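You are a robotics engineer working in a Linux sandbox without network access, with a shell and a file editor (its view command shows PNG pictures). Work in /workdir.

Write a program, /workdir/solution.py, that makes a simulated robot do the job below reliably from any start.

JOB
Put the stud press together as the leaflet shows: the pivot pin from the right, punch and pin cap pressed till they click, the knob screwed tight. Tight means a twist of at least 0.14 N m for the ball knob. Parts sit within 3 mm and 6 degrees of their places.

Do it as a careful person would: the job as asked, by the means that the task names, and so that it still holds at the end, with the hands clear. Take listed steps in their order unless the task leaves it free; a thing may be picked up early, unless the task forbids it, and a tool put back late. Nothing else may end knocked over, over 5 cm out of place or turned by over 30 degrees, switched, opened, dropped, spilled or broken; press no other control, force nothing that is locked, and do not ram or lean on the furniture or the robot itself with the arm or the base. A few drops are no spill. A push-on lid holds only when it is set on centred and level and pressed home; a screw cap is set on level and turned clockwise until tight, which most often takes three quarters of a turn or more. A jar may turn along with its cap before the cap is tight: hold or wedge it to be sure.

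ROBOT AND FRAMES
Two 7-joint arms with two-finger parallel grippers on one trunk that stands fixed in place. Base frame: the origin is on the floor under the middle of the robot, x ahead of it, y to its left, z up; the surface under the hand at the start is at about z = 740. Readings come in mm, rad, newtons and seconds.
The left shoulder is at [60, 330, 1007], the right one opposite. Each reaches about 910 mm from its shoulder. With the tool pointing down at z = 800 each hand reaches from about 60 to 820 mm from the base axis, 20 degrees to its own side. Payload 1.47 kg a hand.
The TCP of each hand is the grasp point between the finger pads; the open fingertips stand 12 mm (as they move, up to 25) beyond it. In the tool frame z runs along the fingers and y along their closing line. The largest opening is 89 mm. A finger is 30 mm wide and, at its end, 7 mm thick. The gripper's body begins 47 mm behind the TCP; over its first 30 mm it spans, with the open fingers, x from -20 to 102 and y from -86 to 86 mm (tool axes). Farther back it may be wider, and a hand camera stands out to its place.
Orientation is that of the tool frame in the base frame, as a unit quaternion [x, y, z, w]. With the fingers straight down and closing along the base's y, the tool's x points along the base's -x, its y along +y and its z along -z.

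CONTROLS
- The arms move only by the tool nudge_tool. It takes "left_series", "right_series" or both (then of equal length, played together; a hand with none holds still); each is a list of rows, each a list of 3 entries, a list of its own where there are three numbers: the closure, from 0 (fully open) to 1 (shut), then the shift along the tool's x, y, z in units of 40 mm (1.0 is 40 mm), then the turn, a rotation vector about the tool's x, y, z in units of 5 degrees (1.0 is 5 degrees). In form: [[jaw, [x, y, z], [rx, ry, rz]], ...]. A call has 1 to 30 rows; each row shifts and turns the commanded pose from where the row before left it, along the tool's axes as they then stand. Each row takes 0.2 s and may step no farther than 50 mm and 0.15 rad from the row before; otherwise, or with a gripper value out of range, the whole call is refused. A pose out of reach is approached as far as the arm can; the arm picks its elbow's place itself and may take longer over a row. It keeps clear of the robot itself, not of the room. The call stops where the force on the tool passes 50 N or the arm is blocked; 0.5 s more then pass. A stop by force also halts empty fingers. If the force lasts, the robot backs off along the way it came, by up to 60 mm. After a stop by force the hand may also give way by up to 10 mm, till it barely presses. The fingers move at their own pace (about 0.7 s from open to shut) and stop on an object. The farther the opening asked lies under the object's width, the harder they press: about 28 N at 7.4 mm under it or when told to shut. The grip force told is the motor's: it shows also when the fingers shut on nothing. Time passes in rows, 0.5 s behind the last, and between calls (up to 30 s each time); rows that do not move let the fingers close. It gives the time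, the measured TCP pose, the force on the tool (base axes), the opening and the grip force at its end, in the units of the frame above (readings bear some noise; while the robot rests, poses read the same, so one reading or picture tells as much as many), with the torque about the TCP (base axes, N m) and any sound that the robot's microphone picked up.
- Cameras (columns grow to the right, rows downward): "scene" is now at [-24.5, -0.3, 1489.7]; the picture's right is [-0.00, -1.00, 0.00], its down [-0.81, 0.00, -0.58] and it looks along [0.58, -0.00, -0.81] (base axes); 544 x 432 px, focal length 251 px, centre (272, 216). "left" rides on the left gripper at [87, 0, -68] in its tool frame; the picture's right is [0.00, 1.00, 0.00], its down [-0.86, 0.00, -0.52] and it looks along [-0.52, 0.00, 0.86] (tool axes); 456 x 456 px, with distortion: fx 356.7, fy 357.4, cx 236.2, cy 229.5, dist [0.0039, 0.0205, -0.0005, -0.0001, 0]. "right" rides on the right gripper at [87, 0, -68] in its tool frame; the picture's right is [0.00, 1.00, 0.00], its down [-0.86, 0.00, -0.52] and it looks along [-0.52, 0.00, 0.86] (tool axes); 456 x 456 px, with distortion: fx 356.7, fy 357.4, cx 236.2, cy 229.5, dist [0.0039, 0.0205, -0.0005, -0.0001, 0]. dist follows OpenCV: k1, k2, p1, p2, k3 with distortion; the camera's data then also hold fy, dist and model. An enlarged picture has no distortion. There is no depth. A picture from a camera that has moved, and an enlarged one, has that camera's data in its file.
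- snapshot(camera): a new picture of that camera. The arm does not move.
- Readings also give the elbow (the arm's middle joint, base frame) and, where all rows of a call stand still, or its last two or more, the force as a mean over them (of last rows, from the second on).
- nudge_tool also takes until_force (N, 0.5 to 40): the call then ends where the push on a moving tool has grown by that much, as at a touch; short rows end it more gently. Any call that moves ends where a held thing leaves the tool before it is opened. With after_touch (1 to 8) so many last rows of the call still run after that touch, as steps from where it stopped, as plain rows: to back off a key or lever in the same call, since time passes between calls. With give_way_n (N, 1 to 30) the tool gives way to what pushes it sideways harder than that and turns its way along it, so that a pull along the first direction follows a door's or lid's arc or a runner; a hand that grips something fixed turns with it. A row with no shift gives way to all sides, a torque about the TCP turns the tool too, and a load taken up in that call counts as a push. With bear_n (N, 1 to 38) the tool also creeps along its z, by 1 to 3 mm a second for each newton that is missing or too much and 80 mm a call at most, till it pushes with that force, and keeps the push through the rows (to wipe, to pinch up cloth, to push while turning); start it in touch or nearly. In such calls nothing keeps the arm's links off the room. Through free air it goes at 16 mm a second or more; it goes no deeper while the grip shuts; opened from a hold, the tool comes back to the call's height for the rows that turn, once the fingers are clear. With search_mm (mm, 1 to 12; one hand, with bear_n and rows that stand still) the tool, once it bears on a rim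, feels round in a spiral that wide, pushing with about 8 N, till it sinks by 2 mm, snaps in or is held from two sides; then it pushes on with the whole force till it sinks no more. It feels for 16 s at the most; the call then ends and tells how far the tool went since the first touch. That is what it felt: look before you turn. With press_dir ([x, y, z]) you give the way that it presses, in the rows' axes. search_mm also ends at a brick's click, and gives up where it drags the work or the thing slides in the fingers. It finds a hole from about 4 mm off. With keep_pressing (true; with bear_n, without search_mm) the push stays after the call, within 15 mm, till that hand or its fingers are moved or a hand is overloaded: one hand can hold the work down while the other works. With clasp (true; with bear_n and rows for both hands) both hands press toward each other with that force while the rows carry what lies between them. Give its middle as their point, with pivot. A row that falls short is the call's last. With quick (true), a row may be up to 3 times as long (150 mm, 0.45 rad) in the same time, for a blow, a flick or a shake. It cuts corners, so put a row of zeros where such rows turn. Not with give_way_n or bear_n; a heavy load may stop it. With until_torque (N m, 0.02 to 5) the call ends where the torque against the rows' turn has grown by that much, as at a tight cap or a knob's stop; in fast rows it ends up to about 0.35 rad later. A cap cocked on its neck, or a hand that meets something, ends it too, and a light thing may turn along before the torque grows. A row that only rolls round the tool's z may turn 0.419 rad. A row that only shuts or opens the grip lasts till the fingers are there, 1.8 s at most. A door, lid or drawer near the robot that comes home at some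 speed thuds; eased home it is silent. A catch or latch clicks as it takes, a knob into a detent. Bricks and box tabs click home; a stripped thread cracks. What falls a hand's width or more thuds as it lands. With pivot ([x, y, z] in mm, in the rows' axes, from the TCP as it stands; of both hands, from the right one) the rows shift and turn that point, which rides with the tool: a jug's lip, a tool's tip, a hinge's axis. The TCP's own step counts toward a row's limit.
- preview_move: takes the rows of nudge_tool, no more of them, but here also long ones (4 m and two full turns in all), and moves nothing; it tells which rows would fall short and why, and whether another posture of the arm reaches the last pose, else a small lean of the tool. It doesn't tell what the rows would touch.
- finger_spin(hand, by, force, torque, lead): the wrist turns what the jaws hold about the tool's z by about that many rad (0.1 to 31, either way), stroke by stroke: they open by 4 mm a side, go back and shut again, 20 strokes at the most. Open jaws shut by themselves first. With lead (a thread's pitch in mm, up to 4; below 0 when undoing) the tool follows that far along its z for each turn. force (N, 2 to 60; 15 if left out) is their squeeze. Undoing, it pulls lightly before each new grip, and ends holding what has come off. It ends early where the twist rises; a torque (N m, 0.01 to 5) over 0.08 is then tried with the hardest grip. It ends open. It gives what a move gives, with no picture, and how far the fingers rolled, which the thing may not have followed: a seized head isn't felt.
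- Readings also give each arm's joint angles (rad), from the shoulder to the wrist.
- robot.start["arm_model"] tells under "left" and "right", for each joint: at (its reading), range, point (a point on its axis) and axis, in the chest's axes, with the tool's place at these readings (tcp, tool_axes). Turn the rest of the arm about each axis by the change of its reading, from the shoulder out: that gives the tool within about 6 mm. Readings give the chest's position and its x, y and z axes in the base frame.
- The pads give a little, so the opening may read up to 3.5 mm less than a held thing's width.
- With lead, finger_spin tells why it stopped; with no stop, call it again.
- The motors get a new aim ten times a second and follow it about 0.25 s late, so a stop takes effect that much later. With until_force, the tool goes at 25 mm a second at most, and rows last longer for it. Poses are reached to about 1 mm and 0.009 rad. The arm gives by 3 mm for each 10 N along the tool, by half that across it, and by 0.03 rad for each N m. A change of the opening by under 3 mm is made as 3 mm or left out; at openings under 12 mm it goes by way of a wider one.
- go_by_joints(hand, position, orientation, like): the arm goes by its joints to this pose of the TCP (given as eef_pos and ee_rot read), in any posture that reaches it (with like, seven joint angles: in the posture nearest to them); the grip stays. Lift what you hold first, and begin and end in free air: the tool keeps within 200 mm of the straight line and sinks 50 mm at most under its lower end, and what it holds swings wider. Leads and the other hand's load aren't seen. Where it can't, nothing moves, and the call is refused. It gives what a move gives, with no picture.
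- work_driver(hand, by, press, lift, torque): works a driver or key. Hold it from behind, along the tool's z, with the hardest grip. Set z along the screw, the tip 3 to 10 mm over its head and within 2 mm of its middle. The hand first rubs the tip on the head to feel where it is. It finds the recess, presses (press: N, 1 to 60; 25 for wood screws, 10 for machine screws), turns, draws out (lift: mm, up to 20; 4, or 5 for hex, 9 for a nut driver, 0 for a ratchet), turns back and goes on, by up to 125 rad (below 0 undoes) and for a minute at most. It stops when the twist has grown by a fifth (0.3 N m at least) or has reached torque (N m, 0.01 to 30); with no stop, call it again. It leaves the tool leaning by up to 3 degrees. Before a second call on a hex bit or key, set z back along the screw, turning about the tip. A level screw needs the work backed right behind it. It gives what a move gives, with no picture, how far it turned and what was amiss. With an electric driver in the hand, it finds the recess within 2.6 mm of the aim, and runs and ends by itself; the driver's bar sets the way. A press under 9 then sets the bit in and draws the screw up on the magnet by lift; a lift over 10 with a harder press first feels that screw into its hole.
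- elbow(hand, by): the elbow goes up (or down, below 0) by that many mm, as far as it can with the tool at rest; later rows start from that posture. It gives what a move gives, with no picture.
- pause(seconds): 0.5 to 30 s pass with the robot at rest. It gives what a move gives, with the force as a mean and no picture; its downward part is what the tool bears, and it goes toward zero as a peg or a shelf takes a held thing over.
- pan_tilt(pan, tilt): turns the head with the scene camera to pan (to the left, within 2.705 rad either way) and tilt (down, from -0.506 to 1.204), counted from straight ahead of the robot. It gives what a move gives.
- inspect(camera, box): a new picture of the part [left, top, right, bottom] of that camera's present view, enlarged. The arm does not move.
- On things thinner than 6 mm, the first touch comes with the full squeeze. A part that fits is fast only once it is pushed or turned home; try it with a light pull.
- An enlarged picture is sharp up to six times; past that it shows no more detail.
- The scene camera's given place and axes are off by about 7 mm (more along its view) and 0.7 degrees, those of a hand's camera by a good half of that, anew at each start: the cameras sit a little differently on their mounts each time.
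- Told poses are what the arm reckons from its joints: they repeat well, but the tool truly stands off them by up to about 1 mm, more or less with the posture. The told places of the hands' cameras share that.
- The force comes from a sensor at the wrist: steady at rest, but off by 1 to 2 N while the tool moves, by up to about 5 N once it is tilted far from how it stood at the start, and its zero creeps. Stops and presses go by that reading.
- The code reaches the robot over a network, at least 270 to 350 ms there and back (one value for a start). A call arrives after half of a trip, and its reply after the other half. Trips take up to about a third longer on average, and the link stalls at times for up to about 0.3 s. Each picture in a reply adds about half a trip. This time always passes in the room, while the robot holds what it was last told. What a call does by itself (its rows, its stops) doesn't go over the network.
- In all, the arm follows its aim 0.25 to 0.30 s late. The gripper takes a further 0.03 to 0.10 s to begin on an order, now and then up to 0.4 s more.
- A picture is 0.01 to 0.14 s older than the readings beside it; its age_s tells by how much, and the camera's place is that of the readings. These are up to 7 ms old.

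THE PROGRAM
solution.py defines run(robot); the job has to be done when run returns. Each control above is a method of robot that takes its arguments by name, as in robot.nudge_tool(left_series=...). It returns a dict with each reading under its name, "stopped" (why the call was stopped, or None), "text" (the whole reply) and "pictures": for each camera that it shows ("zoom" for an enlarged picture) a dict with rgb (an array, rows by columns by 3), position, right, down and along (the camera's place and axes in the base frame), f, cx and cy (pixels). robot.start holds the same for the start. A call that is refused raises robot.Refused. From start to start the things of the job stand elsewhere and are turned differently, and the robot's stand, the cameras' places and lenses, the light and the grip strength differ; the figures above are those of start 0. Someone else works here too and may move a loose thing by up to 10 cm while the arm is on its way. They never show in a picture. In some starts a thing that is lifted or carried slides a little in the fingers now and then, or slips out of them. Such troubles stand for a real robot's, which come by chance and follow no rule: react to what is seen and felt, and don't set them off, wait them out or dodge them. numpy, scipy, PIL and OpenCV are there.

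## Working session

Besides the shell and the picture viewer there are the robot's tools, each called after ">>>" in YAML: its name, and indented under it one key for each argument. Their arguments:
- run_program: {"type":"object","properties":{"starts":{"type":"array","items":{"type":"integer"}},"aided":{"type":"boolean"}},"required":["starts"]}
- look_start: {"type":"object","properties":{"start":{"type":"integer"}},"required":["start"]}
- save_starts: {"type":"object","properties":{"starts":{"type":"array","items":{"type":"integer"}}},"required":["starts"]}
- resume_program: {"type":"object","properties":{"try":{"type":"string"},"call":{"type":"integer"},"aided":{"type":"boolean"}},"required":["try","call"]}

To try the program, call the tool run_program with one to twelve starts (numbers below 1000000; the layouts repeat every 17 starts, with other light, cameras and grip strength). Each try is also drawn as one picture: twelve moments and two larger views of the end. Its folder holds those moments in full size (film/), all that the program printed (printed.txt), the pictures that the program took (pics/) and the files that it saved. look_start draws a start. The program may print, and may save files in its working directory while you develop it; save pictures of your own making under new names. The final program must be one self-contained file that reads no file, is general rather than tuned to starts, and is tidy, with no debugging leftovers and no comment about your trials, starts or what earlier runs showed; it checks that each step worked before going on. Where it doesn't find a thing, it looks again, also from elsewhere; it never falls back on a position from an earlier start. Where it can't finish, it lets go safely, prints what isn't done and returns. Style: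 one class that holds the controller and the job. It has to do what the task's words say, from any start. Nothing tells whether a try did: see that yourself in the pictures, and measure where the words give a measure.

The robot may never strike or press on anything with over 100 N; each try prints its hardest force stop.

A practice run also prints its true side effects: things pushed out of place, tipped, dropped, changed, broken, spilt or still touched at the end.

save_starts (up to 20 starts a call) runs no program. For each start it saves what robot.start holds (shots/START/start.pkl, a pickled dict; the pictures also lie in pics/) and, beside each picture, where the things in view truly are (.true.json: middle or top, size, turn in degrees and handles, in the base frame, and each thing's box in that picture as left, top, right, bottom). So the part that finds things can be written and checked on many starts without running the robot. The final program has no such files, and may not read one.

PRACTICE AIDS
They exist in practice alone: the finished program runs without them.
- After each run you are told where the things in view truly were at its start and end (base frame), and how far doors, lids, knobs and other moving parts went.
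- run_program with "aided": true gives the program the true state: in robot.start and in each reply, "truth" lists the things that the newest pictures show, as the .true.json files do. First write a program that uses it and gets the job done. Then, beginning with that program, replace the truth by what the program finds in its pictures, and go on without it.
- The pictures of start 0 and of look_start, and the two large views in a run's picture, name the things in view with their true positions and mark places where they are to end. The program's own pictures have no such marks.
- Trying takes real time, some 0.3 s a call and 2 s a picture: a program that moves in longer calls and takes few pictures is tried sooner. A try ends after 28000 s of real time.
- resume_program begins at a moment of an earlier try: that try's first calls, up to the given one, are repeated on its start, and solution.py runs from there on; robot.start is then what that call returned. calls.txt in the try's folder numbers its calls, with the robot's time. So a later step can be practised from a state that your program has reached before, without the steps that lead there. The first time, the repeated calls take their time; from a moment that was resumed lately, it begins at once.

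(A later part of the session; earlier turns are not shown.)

```bash
cd /workdir && ls && wc -l src/* dev/*.py && cat dev/devbase.py && cat dev/build.sh && cat dev/e8.py
```

```text
__pycache__
dev
m1.png
m2.png
pics
runs
shots
solution.py
src
src_ctx5
start0
tools_list.py
   384 src/a_geom.py
   328 src/b_arm.py
   416 src/c_eye.py
   433 src/d_job.py
    44 dev/ba.py
    82 dev/devbase.py
    18 dev/diag.py
    32 dev/e1.py
    20 dev/e10.py
    36 dev/e11.py
    12 dev/e12.py
    13 dev/e13.py
    40 dev/e2.py
    17 dev/e3.py
     7 dev/e4.py
     5 dev/e5.py
    15 dev/e6.py
     9 dev/e7.py
     4 dev/e8.py
     2 dev/e9.py
    18 dev/fake.py
    41 dev/fit1.py
    22 dev/fit2.py
    27 dev/fit3.py
    33 dev/kin.py
    19 dev/kinrand.py
    54 dev/kinsim.py
    60 dev/lib.py
     7 dev/meas.py
    25 dev/mklay.py
    14 dev/mont.py
    53 dev/offl.py
    10 dev/steps.py
     8 dev/sub.py
   107 dev/vis0.py
  2415 total


import time as _time, pickle as _pickle
from PIL import Image as _Image
_T0=_time.time()
NAMES={'press frame':'frame','cup die':'die','return spring':'spring','press ram':'ram','stud punch':'punch','press lever':'lever','pivot pin':'pin','pin cap':'cap','ball knob':'knob'}
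_log=open('log.txt','a')
def log(*a):
    print(*[np.round(x,2).tolist() if isinstance(x,(np.ndarray,float,np.floating)) else x for x in a],file=_log,flush=True)
def print(*a,file=None,flush=True,_p=print): _p(*a,file=_log,flush=True)
class Dev(StudPress):
    def call(self,control,**k):
        self.n=getattr(self,'n',0)+1
        try: r=super().call(control,**k)
        except self.robot.Refused as e:
            log(f'#{self.n}',control,'REFUSED',e); self.n-=1; raise
        hs=[k['hand']] if 'hand' in k else [h for h in self.hands if h+'_series' in k]
        for h in hs:
            known=('time','left_','right_','chest','head pan','left joints','right joints')
            extra=[l for l in r['text'].split('\n') if not l.startswith(known)]
            log(f'#{self.n} t{r["time"]:.0f}',control[:5],h[0],self.tool(h)[:3,3].round(1),'w',self.width(h),'F',self.force(h).round(1),{a:np.round(b,2).tolist() for a,b in k.items() if a not in('hand','position','orientation','like','left_series','right_series')} or '',
                ('dq',round(float(abs(self.joints(h)-k['like']).max()),2),self.joints(h).round(1).tolist()) if 'like' in k else '',' | '.join(extra))
        if not hs: log(f'#{self.n}',control,k.get('camera',''))
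        for t in r.get('truth',[]):
            self.truth=getattr(self,'truth',{}); self.truth[t['name']]=t
        return r
    def note(self,name,views,at,rough,fine,ev,sh):
        m=lambda T: carry(T,MIDDLES[name]); self.k=getattr(self,'k',0)+1
        t=[t for n,t in getattr(self,'truth',{}).items() if NAMES.get(n)==name]
        log(f'  M{self.k}',name,''.join(v.camera[0] for v in views),'at',fine[:3,3].round(1),'ax',fine[:3,2].round(3).tolist(),'d',(m(fine)-m(at)).round(1),round(float(angle(at[:3,2],fine[:3,2])),1),'r-f',round(float(norm(m(fine)-m(rough))),1),'ev',ev,'sh',sh if sh is not ev else '',
            ('true',(np.array(t[0]['centre'])-self.S0[:3,3]).tolist(),t[0]['tilt']) if t and hasattr(self,'S0') else '')
        ims=[]
        for v in views[-4:]:
            im=np.clip(v.rgb-2,0,255).astype(np.uint8).copy(); E=self.eye(v)
            for nm,T,col in ((name,fine,(255,0,255)),('press',np.eye(4),(0,255,255))):
                p=carry(T,outline(LOOKS[nm][0],(inv(T)@E)[:3,3],1.0)[0]); p=p[cover(p,E[:3,3],self.screens(v,nm)+(solids(SHAPES[name],fine) if nm=='press' else []),1.5)==0]
                u=project(v,carry(inv(E),p)); u=np.round(u[inside(v,u)]).astype(int); im[u[:,1],u[:,0]]=col
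            if im.shape[0]>500:
                u=project(v,carry(inv(E),m(fine))).astype(int); im=np.array(_Image.fromarray(im).crop((u[0]-220,u[1]-220,u[0]+220,u[1]+220)))
            ims.append(np.pad(im,((0,456-im.shape[0]),(0,0),(0,0))))
        if ims: _Image.fromarray(np.hstack(ims)).save(f'M{self.k:02d}_{name}.jpg',quality=92)
    def checkpoint(self,name):
        dump(self,f's_{name}.pkl'); log('CHECKPOINT',name,self.n,round(_time.time()-_T0),'cpu',round(_time.process_time()),'MB',__import__('resource').getrusage(0).ru_maxrss//1024)
    def true_station(self):
        self.truth={t['name']:t for t in self.robot.start['truth']}
        c=self.truth['press frame']['centre']; return pose((c[0]-10,c[1],749))
    def true_pos(self,name):
        t=[t for n,t in self.truth.items() if NAMES.get(n)==name][0]
        return np.array(t['centre'])-self.S0[:3,3],t['yaw'],t['tilt']
    def see(self,name=None,box=None):
        if box is None:
            r=self.call('snapshot',camera='scene')
        else: r=self.call('inspect',camera='scene',box=box)
        if name: log('  TRUE',name,*self.true_pos(name))
    def zoom(self,cam,point,radius):
        if cam=='scene':
            p=self.robot.start['pictures']['scene']; C=np.eye(4); C[:3,:3]=np.c_[p['right'],p['down'],p['along']]; C[:3,3]=p['position']; C=inv(self.S0)@C; W,H=544,432
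        else: p=self.robot.start['pictures'][cam]; C=self.tool(cam)@CAMERA; W=H=456
        x,y,z=carry(inv(C),np.array([point],float))[0]; u,v,r=p['cx']+p['f']*x/z,p['cy']+p['f']*y/z,p['f']*radius/z
        b=[int(np.clip(a,0,m)) for a,m in zip((u-r,v-r,u+r,v+r),(W,H,W,H))]
        return self.call('inspect',camera=cam,box=b)
    def true_parts(self):
        self.parts=dict(SOCKETS)
        for n,(h,turn) in {'ram':(10,(0,0,0)),'spring':(0,DOWN),'cap':(0,DOWN),'knob':(0,DOWN)}.items():
            self.parts[n]=pose(self.true_pos(n)[0]*[1,1,0]+[0,0,h],turn)
        c,yaw,_=self.true_pos('lever')
        self.parts['lever']=pose((c[0],c[1],10),(0,0,yaw+90))@pose((83.5,0,0),(0,180,0))
def pack(v):
    d=dict(vars(v)); d['maps']={}; d.pop('image'); d['rgb']=cv2.imencode('.png',np.clip(v.rgb-1.5,0,255).astype(np.uint8))[1]; return d
def dump(s,name):
    d={k:v for k,v in s.__dict__.items() if k not in('robot','read','templates','sightings','views','plain')}
    d['read']={k:v for k,v in s.read.items() if k!='pictures'}; d['views']=[pack(v) for v in s.views]
    d['plain']={k:pack(v) for k,v in s.plain.items()}
    _pickle.dump(d,open(name,'wb'))

def unpack(d):
    v=SimpleNamespace(**d); v.rgb=cv2.imdecode(v.rgb,1).astype(np.float32)+2; v.image=np.sqrt(v.rgb*(120/np.median(v.rgb)))*16; return v
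def resumed(robot,path):
    d=_pickle.load(open(path,'rb')); now=dict(robot.start)
    robot.start.update({k:d['read'][k] for k in('arm_model','chest axes','chest position')}); robot.start['pictures']={}
    s=Dev(robot); s.__dict__.update(d); s.n0=s.n; s.k=0; s.views=[unpack(v) for v in s.views]; s.plain={k:unpack(v) for k,v in s.plain.items()}
    return s
#!/bin/bash
# dev build: sources + dev helpers + given experiment
cd /workdir; cat src/[a-y]_*.py dev/devbase.py "$@" > solution.py; python3 -m py_compile solution.py
def run(robot):
    s=Dev(robot)
    if 'truth' in robot.start: s.S0=s.true_station()
    s.run()
```

```bash
cd /workdir && cat src/a_geom.py
```

```text
"""Assembles the stud press from its leaflet with two arms.

Lengths are in mm.  Everything is planned in the station frame: its origin lies on the board's
top, where the ram's axis meets it at the start, x points from the lever's knob to the fork, y to the left, z up.
A part's own z axis is the way in which it is pushed home.
"""
import collections
import itertools
from types import SimpleNamespace

import cv2
import numpy as np
from numpy.linalg import inv, norm
from scipy.optimize import least_squares
from scipy.spatial.transform import Rotation


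# ---------------------------------------------------------------- geometry

def pose(at=(0, 0, 0), turn=(0, 0, 0)):
    """A 4x4 pose from a position and a rotation vector in degrees, or a stack of such poses."""
    out = np.zeros(np.broadcast_shapes(np.shape(at), np.shape(turn))[:-1] + (4, 4))
    out[..., :3, :3] = Rotation.from_rotvec(np.radians(turn)).as_matrix()
    out[..., :3, 3], out[..., 3, 3] = at, 1
    return out


def carry(frame, points):
    """Points moved by one pose, or by each pose of a stack."""
    return points @ np.swapaxes(frame[..., :3, :3], -1, -2) + (
        frame[:3, 3] if frame.ndim == 2 else frame[:, None, :3, 3])


def unit(vector):
    return np.asarray(vector, float) / np.maximum(norm(vector, axis=-1, keepdims=True), 1e-9)


def angle(a, b):
    """The angle between two directions, in degrees."""
    return np.degrees(np.arccos(np.clip(unit(a) @ unit(b), -1, 1)))


def realigned(old, new):
    """A round part's new pose, spun about its axis so that it differs least from the old one."""
    turn = unit(np.cross(old[:3, 2], new[:3, 2])) * angle(old[:3, 2], new[:3, 2])
    return pose(new[:3, 3], turn) @ pose(-old[:3, 3]) @ old


def box(x, y, z, frame=np.eye(4), fillet=0.0):
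    ends = np.array([x, y, z], float)
    return 'box', frame @ pose(ends.mean(1)), np.r_[abs(ends[:, 1] - ends[:, 0]) / 2, fillet]


def lathe(profile, frame=np.eye(4)):
    """A body of revolution about z; its profile lists (z, radius) with z rising on the outside."""
    return 'lathe', frame, np.array(profile, float)


def moved(things, frame):
    return [(kind, frame @ at, data) for kind, at, data in things]


def solids(shapes, frame=np.eye(4)):
    """Shapes as boxes and cylinders: (kind, pose, half sizes)."""
    out = []
    for kind, at, data in shapes:
        if kind == 'box':
            out.append((kind, frame @ at, data[:3]))
            continue
        for (z0, r0), (z1, r1) in zip(data, data[1:]):
            if z1 > z0 and min(r0, r1) > 0:
                middle = frame @ at
                middle[:3, 3] += middle[:3, 2] * (z0 + z1) / 2
                out.append(('cylinder', middle, np.array([min(r0, r1)] * 2 + [(z1 - z0) / 2])))
    return out


def distance(points, things, far=80.0):
    """The signed distance of each point from the nearest solid, up to far."""
    flat = points.reshape(-1, 3).astype(np.float32)
    out = np.full(len(flat), far, np.float32)
    low, high = flat.min(0) - far, flat.max(0) + far
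    for kind, at, half in things:
        reach = abs(at[:3, :3]) @ half
        if (at[:3, 3] + reach < low).any() or (at[:3, 3] - reach > high).any():
            continue
        at = at.astype(np.float32)
        x, y, z = abs(at[:3, :3].T @ flat.T - (at[:3, 3] @ at[:3, :3])[:, None])
        if kind == 'ball':
            np.minimum(out, np.sqrt(x * x + y * y + z * z) - float(half[0]), out=out)
            continue
        if kind == 'cylinder':
            x = np.sqrt(x * x + y * y)
            y = np.full_like(x, -far)
        x, y, z = x - float(half[0]), y - float(half[1]), z - float(half[2])
        outside = np.sqrt(np.maximum(x, 0) ** 2 + np.maximum(y, 0) ** 2 + np.maximum(z, 0) ** 2)
        np.minimum(out, outside + np.minimum(np.maximum(np.maximum(x, y), z), 0), out=out)
    return out.reshape(points.shape[:-1])


def skin(things, step):
    """Points on the surfaces of solids, about step apart."""
    out = []
    for kind, at, half in things:
        axes = [np.linspace(-h, h, int(2 * h / step) + 2) for h in half]
        if kind == 'box':
            grid = np.stack(np.meshgrid(*axes), -1).reshape(-1, 3)
            grid = grid[np.isclose(abs(grid), half).any(1)]
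        else:
            round_ = np.linspace(0, 2 * np.pi, max(8, int(6.3 * half[0] / step)), endpoint=False)
            grid = np.array([[half[0] * np.cos(a), half[0] * np.sin(a), z] for a in round_ for z in axes[2]])
        out.append(carry(at, grid))
    return np.vstack(out)


def cover(points, eye, things, shrink=0.3):
    """The share of the way from each point to the eye at which it leaves the last solid; 0 if it is free."""
    out = np.zeros(len(points))
    for kind, at, half in things:
        start = (points - at[:3, 3]) @ at[:3, :3]
        ray = (eye - at[:3, 3]) @ at[:3, :3] - start + 1e-7
        size = half - np.minimum(shrink, half / 2)
        low, high = (-size - start) / ray, (size - start) / ray
        near, far = np.minimum(low, high), np.maximum(low, high)
        if kind != 'box':
            n = 2 if kind == 'cylinder' else 3
            a, b = (ray[:, :n] ** 2).sum(1), (start[:, :n] * ray[:, :n]).sum(1)
            root = np.sqrt(np.maximum(b * b - a * ((start[:, :n] ** 2).sum(1) - size[0] ** 2), 0))
            near[:, :n], far[:, :n] = ((-b - root) / a)[:, None], ((-b + root) / a)[:, None]
        far = np.minimum(far.min(1), 1)
        out = np.maximum(out, far * (near.max(1) < far))
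    return out


def outline(shapes, eye, step):
    """Points and tangents of the edges and silhouettes that the shapes show to the eye."""
    points, tangents = [np.zeros((0, 3))], [np.zeros((0, 3))]

    def line(at, a, b):
        count = int(norm(b - a) / step + 0.7)
        share = (np.arange(count)[:, None] + 0.5) / max(count, 1)
        points.append(carry(at, a + share * (b - a)))
        tangents.append(np.tile(at[:3, :3] @ unit(b - a), (count, 1)))

    for kind, at, data in shapes:
        local = (eye - at[:3, 3]) @ at[:3, :3]
        if kind == 'box':
            core, fillet = data[:3] - data[3], data[3]
            for axis, one, two in itertools.product(range(3), (-1, 1), (-1, 1)):
                sign, along = np.roll([0, one, two], axis), np.eye(3)[axis]
                facing = (sign * local > data[:3]).sum()
                if facing:
                    out = unit(sign if facing == 2 else np.cross(along, local - sign * core))
                    middle = sign * core + out * np.sign(out @ sign) * fillet
                    line(at, middle - along * core, middle + along * core)
            continue
        slopes = unit(np.diff(data, axis=0))
        for i, (z, r) in enumerate(data):
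            faces = slopes[max(i - 1, 0):i + 1]
            turn = np.linspace(0, 2 * np.pi, int(6.3 * r / step), endpoint=False)
            out = np.c_[np.cos(turn), np.sin(turn), 0 * turn]
            rim = out * r + [0, 0, z]
            front = [((out * dz - [0, 0, dr]) * (local - rim)).sum(1) > 0 for dz, dr in faces]
            smooth = len(faces) == 2 and faces[0] @ faces[1] > 0.9
            seen = front[0] ^ front[-1] if smooth else front[0] | front[-1]
            points.append(carry(at, rim[seen]))
            tangents.append(np.c_[-out[:, 1], out[:, 0], 0 * turn][seen] @ at[:3, :3].T)
        for (z0, r0), (z1, r1) in zip(data, data[1:]):
            if z1 - z0 > 2:
                cosine = (r0 + (r1 - r0) / (z1 - z0) * (local[2] - z0)) / max(norm(local[:2]), 1e-6)
                for side in (-1, 1) if abs(cosine) < 1 else ():
                    turn = np.arctan2(local[1], local[0]) + side * np.arccos(cosine)
                    out = np.array([np.cos(turn), np.sin(turn), 0])
                    line(at, out * r0 + [0, 0, z0], out * r1 + [0, 0, z1])
    points, tangents = np.vstack(points), np.vstack(tangents)
    seen = cover(points, eye, solids(shapes), 1.2) == 0
    return points[seen], tangents[seen]


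def fingertip(width):
    """How far the fingertips stand beyond the TCP at this opening."""
    return np.sqrt(55 ** 2 - (width / 2 - 9) ** 2) - 30.3


def gripper(width):
    """The two pads, and the rest of the hand, in the tool frame."""
    tip, half = fingertip(width), width / 2
    pads, rest = [], [
        box((-21, 25), (-52, 52), (-85, -46)), box((-38, 38), (-52, 52), (-165, -85)),
        box((-54, -28), (-21, 21), (-118, -80)), box((70, 109), (-13, 13), (-100, -60)),
        box((38, 88), (-6, 6), (-128, -85))]
    knuckle = 51 + 0.39 * width
    for s in (-1, 1):
        pads.append(box((-15.5, 15.5), (s * half, s * (half + 6.5)), (tip - 39, tip)))
        rest += [box((-8, 8), (s * (half + 6.5), s * (half + 13)), (tip - 39, tip - 7)),
                 box((-14, 14), (s * half, s * (half + 19)), (-48, tip - 39)),
                 box((-7, 7), (s * (half + 19), s * knuckle), (-50 - 0.35 * width, tip - 54))]
    return pads, rest


def pointing(at, along, camera):
    """A tool pose from the fingers' direction and the side on which the camera is to ride."""
    out, across = pose(at), unit(np.cross(along, camera))
    out[:3, :3] = np.c_[np.cross(across, unit(along)), across, unit(along)]
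    return out


def grasp(tilt, x, z, along=0.0):
    """A part's pose in the tool frame: the point along its axis lies at x, z between the pads."""
    return pose((x, 0, z), (0, tilt, 0)) @ pose((0, 0, -along))


# ---------------------------------------------------------------- pictures

def picture(camera, data, arms=()):
    """A view: one picture with its camera's data, the arms as they stood, and room for derived maps."""
    told = pose(data['position'])
    told[:3, :3] = Rotation.from_matrix(np.c_[data['right'], data['down'], data['along']]).as_matrix()
    rgb = cv2.GaussianBlur(np.array(data['rgb'], np.float32), (0, 0), 0.8) + 2
    return SimpleNamespace(
        camera=camera, arms=arms, told=told, rgb=rgb, image=np.sqrt(rgb * (120 / np.median(rgb))) * 16, maps={},
        f=float(data['f']), centre=np.array([data['cx'], data['cy']], np.float32) - 0.5, size=np.array(rgb.shape[1::-1]))


def project(view, points):
    return points[..., :2] / np.maximum(points[..., 2:], 1) * view.f + view.centre


def inside(view, pixels, margin=0):
    return ((pixels > margin) & (pixels < view.size - 1 - margin)).all(-1)


def sample(view, values, pixels):
    """A map's values at some pixels; the map's border stands for all that lies outside."""
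    x, y = (np.clip(pixels[..., i] + 0.5, 0, view.size[i] - 1).astype(np.int32) for i in (0, 1))
    return values.reshape((-1,) + values.shape[2:]).take(y * view.size[0] + x, axis=0)


def edge_map(view, blur):
    """The edges' directions as doubled angles, spread over about blur pixels."""
    blur = 1.5 ** round(np.log(np.clip(blur, 0.7, 25)) / np.log(1.5))
    if 'edges' not in view.maps:
        x, y = (cv2.Sobel(view.image, -1, i, 1 - i, scale=1 / 8) for i in (1, 0))
        xx, yy, xy = (x * x).sum(2), (y * y).sum(2), (x * y).sum(2)
        view.maps['edges'] = np.dstack([yy - xx, -2 * xy]) / (cv2.dilate(xx + yy, np.ones((3, 3))) + 25)[..., None]
    if blur not in view.maps:
        near, wide = (cv2.GaussianBlur(view.maps['edges'], (0, 0), blur * k) for k in (1, 3))
        spread = (near - 0.6 * wide) * 1.3 * np.hypot(1, blur)
        spread /= np.maximum(norm(spread, axis=2, keepdims=True), 1)
        spread[[0, -1]] = spread[:, [0, -1]] = 0
        view.maps[blur] = spread.astype(np.float32)
    return view.maps[blur]


def tint_map(view, colour, white):
    """How much each pixel looks like a colour, from 0 to 1."""
    key = colour, *white
    if key not in view.maps:
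        r, g, b = np.log(view.rgb / white).transpose(2, 0, 1)
        sign = {'red': r - g - 0.55, 'green': np.minimum(g - r - 0.12, g - b + 0.1),
                'yellow': np.minimum(g - b - 0.68, g - r + 0.6), 'white': np.minimum(b + 0.7, b - r + 0.65),
                'black': np.minimum(-0.45 - g, 0.25 - abs(r - g)),
                'steel': np.minimum(0.27 - abs(r - g - 0.07), g - b + 0.15)}[colour]
        view.maps[key] = cv2.GaussianBlur(np.clip(sign * 5 + 0.5, 0, 1), (0, 0), 1.5)
    return view.maps[key]


def nearest_edges(view, pixels, normals, reach):
    """How far along its normal each pixel lies from an edge, and how clear that edge is."""
    steps = np.arange(-reach - 1, reach + 1.1, 0.5)
    profile = 0
    for aside in (-2, 0, 2):
        at = pixels[:, None] + normals[:, None] * steps[:, None] + normals[:, None, ::-1] * [aside, -aside]
        profile += cv2.remap(view.image, at.astype(np.float32), None, cv2.INTER_CUBIC,
                             borderMode=cv2.BORDER_REPLICATE) / 3
    slope = norm(profile[:, 2:] - profile[:, :-2], axis=2)
    before, here, after, steps = slope[:, :-2], slope[:, 1:-1], slope[:, 2:], steps[2:-2]
    peaks = (here >= before) * (here > after) * np.minimum(here, 12)
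    best = np.arange(len(pixels)), (peaks * np.exp(-1.4 * (steps / reach) ** 2)).argmax(1)
    bend = np.minimum(before - 2 * here + after, -1e-6)
    return steps[best[1]] + np.clip(0.25 * (before - after)[best] / bend[best], -0.5, 0.5), peaks[best] / 12


# ---------------------------------------------------------------- the press and its parts

UP, DOWN = np.array([0.0, 0.0, 1.0]), (180, 0, 0)
SIDE = {'left': 1, 'right': -1}
TABLE, PLINTH, HOLDER = -9.0, 21.0, 41.2
PIVOT, LEVER_ARM, CHEEK = np.array([37.8, 0.0, 204.9]), 165.0, 14.6
WOOD = np.array([1.2, 1.0, 0.62])
CAMERA = pose((87, 0, -68), (0, -31.16, 0)) @ pose(turn=(0, 0, 90))

FRAME = [
    lathe([(36.7, 17.9), (52.1, 17.9), (52.1, 5.8)]),
    lathe([(121.8, 0), (121.8, 17.9), (158.5, 17.9), (158.5, 10.8)]),
    box((21.7, 55.7), (6.1, CHEEK), (157.5, 217.4), fillet=1.2),
    box((21.7, 55.7), (-CHEEK, -6.1), (157.5, 217.4), fillet=1.2),
    lathe([(CHEEK, 4.1), (CHEEK, 0)], pose(PIVOT, (90, 0, 0))),
    lathe([(CHEEK, 4.1), (CHEEK, 0)], pose(PIVOT, (-90, 0, 0)))]
BOARD = [box((-45, 115), (-211, -179), (0, HOLDER), fillet=0.5),
         box((-135, 144.7), (-244.4, 244.4), (TABLE, 0), fillet=1.8)]
CASTING = [
    box((-105, 125), (-55.2, 55.2), (0, PLINTH), fillet=4.5), box((-28, 110), (-37, 37), (PLINTH, 36.7)),
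    box((14, 62), (-14, 14), (123, 157)), box((55, 88), (-14, 14), (100, 146)),
    box((62, 103), (-14, 14), (36, 112)), box((52, 62), (-14, 14), (36, 46)),
    box((29.7, 55.7), (-6.1, 6.1), (157, 194.2)), box((48.7, 55.7), (-6.1, 6.1), (194.2, 210))]
RING = [lathe([(0, 18.5), (4.3, 18.5), (4.3, 13.3)], pose((77.8, 122.6, 0)))]
LEAFLET = [box((0, 1), (-210, 210), (0, 297), pose((-96, 0, 0), (0, 26.8, 0))), box((-50, 97), (-210, 210), (0, 80)),
           box((0, 80), (-210, 210), (80, 180))]
BENCH = [box((-260, 700), (-1500, 1500), (-100, TABLE))]
NEIGHBOURS = [
    box((-185, 285), (-522, -268), (TABLE, 32)), box((-170, 270), (-505, -290), (TABLE, 62)),
    box((-90, 125), (282, 478), (TABLE, 36)), box((20, 200), (-800, -560), (TABLE, 90)),
    box((230, 700), (-1200, -520), (TABLE, 280))]

SHAPES = {
    'die': [lathe([(-12.3, 0), (-12.3, 11), (-11.3, 12), (0, 12), (0, 5), (11, 5), (12, 4), (12, 0)])],
    'spring': [lathe([(-26, 11), (-26, 13), (0, 13), (0, 11)])],
    'ram': [lathe([(-10, 0), (-10, 13), (-9, 14), (0, 14), (0, 9.5), (84.5, 9.5), (86, 8), (86, 4.4)])],
    'punch': [lathe([(-14, 0), (-10.8, 8.9), (0, 8.9), (0, 4), (10, 4), (11, 3), (11, 0)])],
    'lever': [box((-6, LEVER_ARM - 10), (-6, 6), (-10, 10)), box((-10, -6), (-6, 6), (-4, 4)),
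              lathe([(-22, 0), (-22, 3), (-21, 4), (-10, 4), (-10, 10.3), (-8.3, 12), (10, 12), (10, 0)],
                    pose((LEVER_ARM, 0, 0))),
              lathe([(6, 4.4), (6, 0)], pose(turn=(90, 0, 0))), lathe([(6, 4.4), (6, 0)], pose(turn=(-90, 0, 0)))],
    'pin': [lathe([(-13.3, 0), (-13.3, 9), (-12.3, 10), (0, 10), (0, 4), (30, 4), (30, 3), (40, 3), (40, 0)])],
    'cap': [lathe([(-15, 0), (-15, 7), (-13, 9), (0, 9), (0, 3.5)])],
    'knob': [lathe([(-22 - 17 * np.cos(a), 17 * np.sin(a)) for a in np.radians(range(0, 141, 20))]
                   + [(0, 11), (0, 4)])]}
COILS = [lathe([(z + dz, r) for z in np.linspace(-25, -1, 6) for dz, r in ((-0.9, 11.5), (0, 13), (0.9, 11.5))])]
SOCKETS = {'die': pose((-20, -195, HOLDER), DOWN), 'punch': pose((35, -195, HOLDER), DOWN),
           'pin': pose((90, -195, HOLDER), DOWN)}
GOALS = {
    'die': pose((0, 0, 52.1), DOWN), 'spring': pose((0, 0, 158.5), DOWN), 'ram': pose((0, 0, 184.5), DOWN),
    'punch': pose((0, 0, 98.5)), 'lever': pose(PIVOT, (0, 180, 0)),
    'pin': pose(PIVOT - [0, CHEEK, 0], (-90, 0, 0)), 'cap': pose(PIVOT + [0, CHEEK, 0], (90, 0, 0)),
    'knob': pose(PIVOT + [-LEVER_ARM, 0, 10], DOWN)}
HOVER = {'die': 17, 'spring': 10, 'ram': 92, 'punch': -3.5, 'lever': 30, 'pin': 46, 'cap': 16, 'knob': 18}
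WATCHED = {'die': [(0, 0, 8), (0, 0, -3)], 'spring': [(0, 0, -2), (0, 0, -13)], 'ram': [(0, 0, 15), (0, 0, 80)],
           'punch': [(0, 0, 6)], 'lever': [(25, 0, -10), (60, 0, 0)], 'pin': [(0, 0, -3)], 'cap': [(0, 0, -3)],
           'knob': [(0, 0, -3), (0, 0, -12)]}
SPARE = 12       # how much wider than a part the fingers open on their way to it
ARM_MARGIN = 30  # the room that the robot demands between its arms
PARKED = np.array([1.5, -1.3, -0.65, 2.0, -0.8, 2.2, -2.35])  # either arm's joints, with its elbow out
TWIST = 0.18     # N m with which the knob is tightened
# Grips as (the part's pose in the tool frame, its width there), the preferred ones first.  A part can be
# fitted from a grip on its head; a grip on its stem serves to pass it to the other hand the right way round.
HEAD_GRIPS = {
    'die': [(grasp(-70, -20.2, 16), 24), (grasp(-80, -18.7, 15), 24), (grasp(-90, -17, 15), 24), (grasp(0, 0, 26.5), 24),
            (grasp(-60, -17, 20), 24), (grasp(60, 17, 20), 24), (grasp(90, 17, 16), 24)],
    'spring': [(grasp(0, x, 32), 26) for x in (0, -8, 8)]
              + [(grasp(tilt * s, 18 * s, z), 26) for tilt, z in ((90, 16), (70, 21)) for s in (-1, 1)],
    'ram': [(grasp(0, 0, 25.5), 28)],
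    'punch': [(grasp(90, 18, 17.5), 17.6), (grasp(0, 0, 26.5), 17.6), (grasp(-90, -18, 17.5), 17.6)]
             + [(grasp(65 * s, 16 * s, 21), 17.6) for s in (-1, 1)],
    'lever': [(pose((-s * x, 0, 17), (0, 0, 90 - 90 * s)), 12) for x in (75, 105, 130) for s in (-1, 1)]
             + [(pose((-x, 0, 20), (90 * s, 0, 0)), 20) for x in (90, 120) for s in (-1, 1)],
    'pin': [(grasp(0, 0, 26.5), 20)] + [(grasp(tilt * s, 17.5 * s, 17.5), 20) for tilt in (80, 90) for s in (-1, 1)],
    'cap': [(grasp(0, x, z), 18) for x in (0, -9, 9) for z in (31.5, 27)]
           + [(grasp(90 * s, 17.5 * s, 18.5), 18) for s in (-1, 1)],
    'knob': [(grasp(0, x, 13, -22), 34) for x in (0, -8, 8)]}
STEM_GRIPS = {
    'die': [(grasp(180, 0, 26.5), 10)],
    'ram': [(grasp(180, 0, 0, 86), 19)]
           + [(grasp(tilt * s, 0, z, along), 19) for tilt, z, along in ((87, 16, 36), (87, 16, 55), (135, 8, 68)) for s in (-1, 1)],
    'punch': [(grasp(180, 0, 26.5), 8)],
    'pin': [(grasp(180, 0, 0, 40), 8)],
    'cap': [(grasp(180, x, 18.5), 18) for x in (0, -9, 9)],
    'knob': [(grasp(-tilt, x, 16, -22), 34) for tilt in (40, 50) for x in (0, -6)]}

# What the eye goes by: shapes, colour, points that have this colour, and the tilts at which a thing rests.
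LOOKS = {
    'press': (FRAME + BOARD + CASTING[:1] + RING, 'green', [(0, 0, 140), (20, 0, 36), (40, 10, 180)], [0]),
    'frame': (FRAME + CASTING[:1], 'green', [(0, 0, 140), (20, 0, 36), (40, 10, 180)], [0]),
    'leaflet': (LEAFLET[:1], 'white', [(-78, y, 10) for y in (-200, -100, 0, 100, 200)], [0]),
    'lever': (SHAPES['lever'], 'red', [(x, 0, 0) for x in (10, 60, 110, 150)], [180, 90, -90]),
    'knob': (SHAPES['knob'], 'black', [(0, 0, -22)], [180, 107]),
    'cap': (SHAPES['cap'], 'yellow', [(5, 0, -8), (0, 5, -8), (0, -5, -8)], [180, 0, 90]),
    'ram': (SHAPES['ram'], 'steel', [(0, 0, z) for z in (0, 25, 50, 77)], [0, 93, 65, 45, 180]),
    'spring': (COILS, 'steel', [(0, 0, -13)], [180, 90]),
    'die': (SHAPES['die'], 'yellow', [(0, 0, -6), (0, 0, 6)], [0, 90, 120]),
    'punch': (SHAPES['punch'], 'black', [(0, 0, -6), (0, 0, 3)], [90, 115]),
    'pin': (SHAPES['pin'], 'steel', [(0, 0, -6), (0, 0, 20)], [0, 100])}
MIDDLES = {name: np.mean(look[2], 0) for name, look in LOOKS.items()}
ROUND = [name for name in SHAPES if name != 'lever']
```

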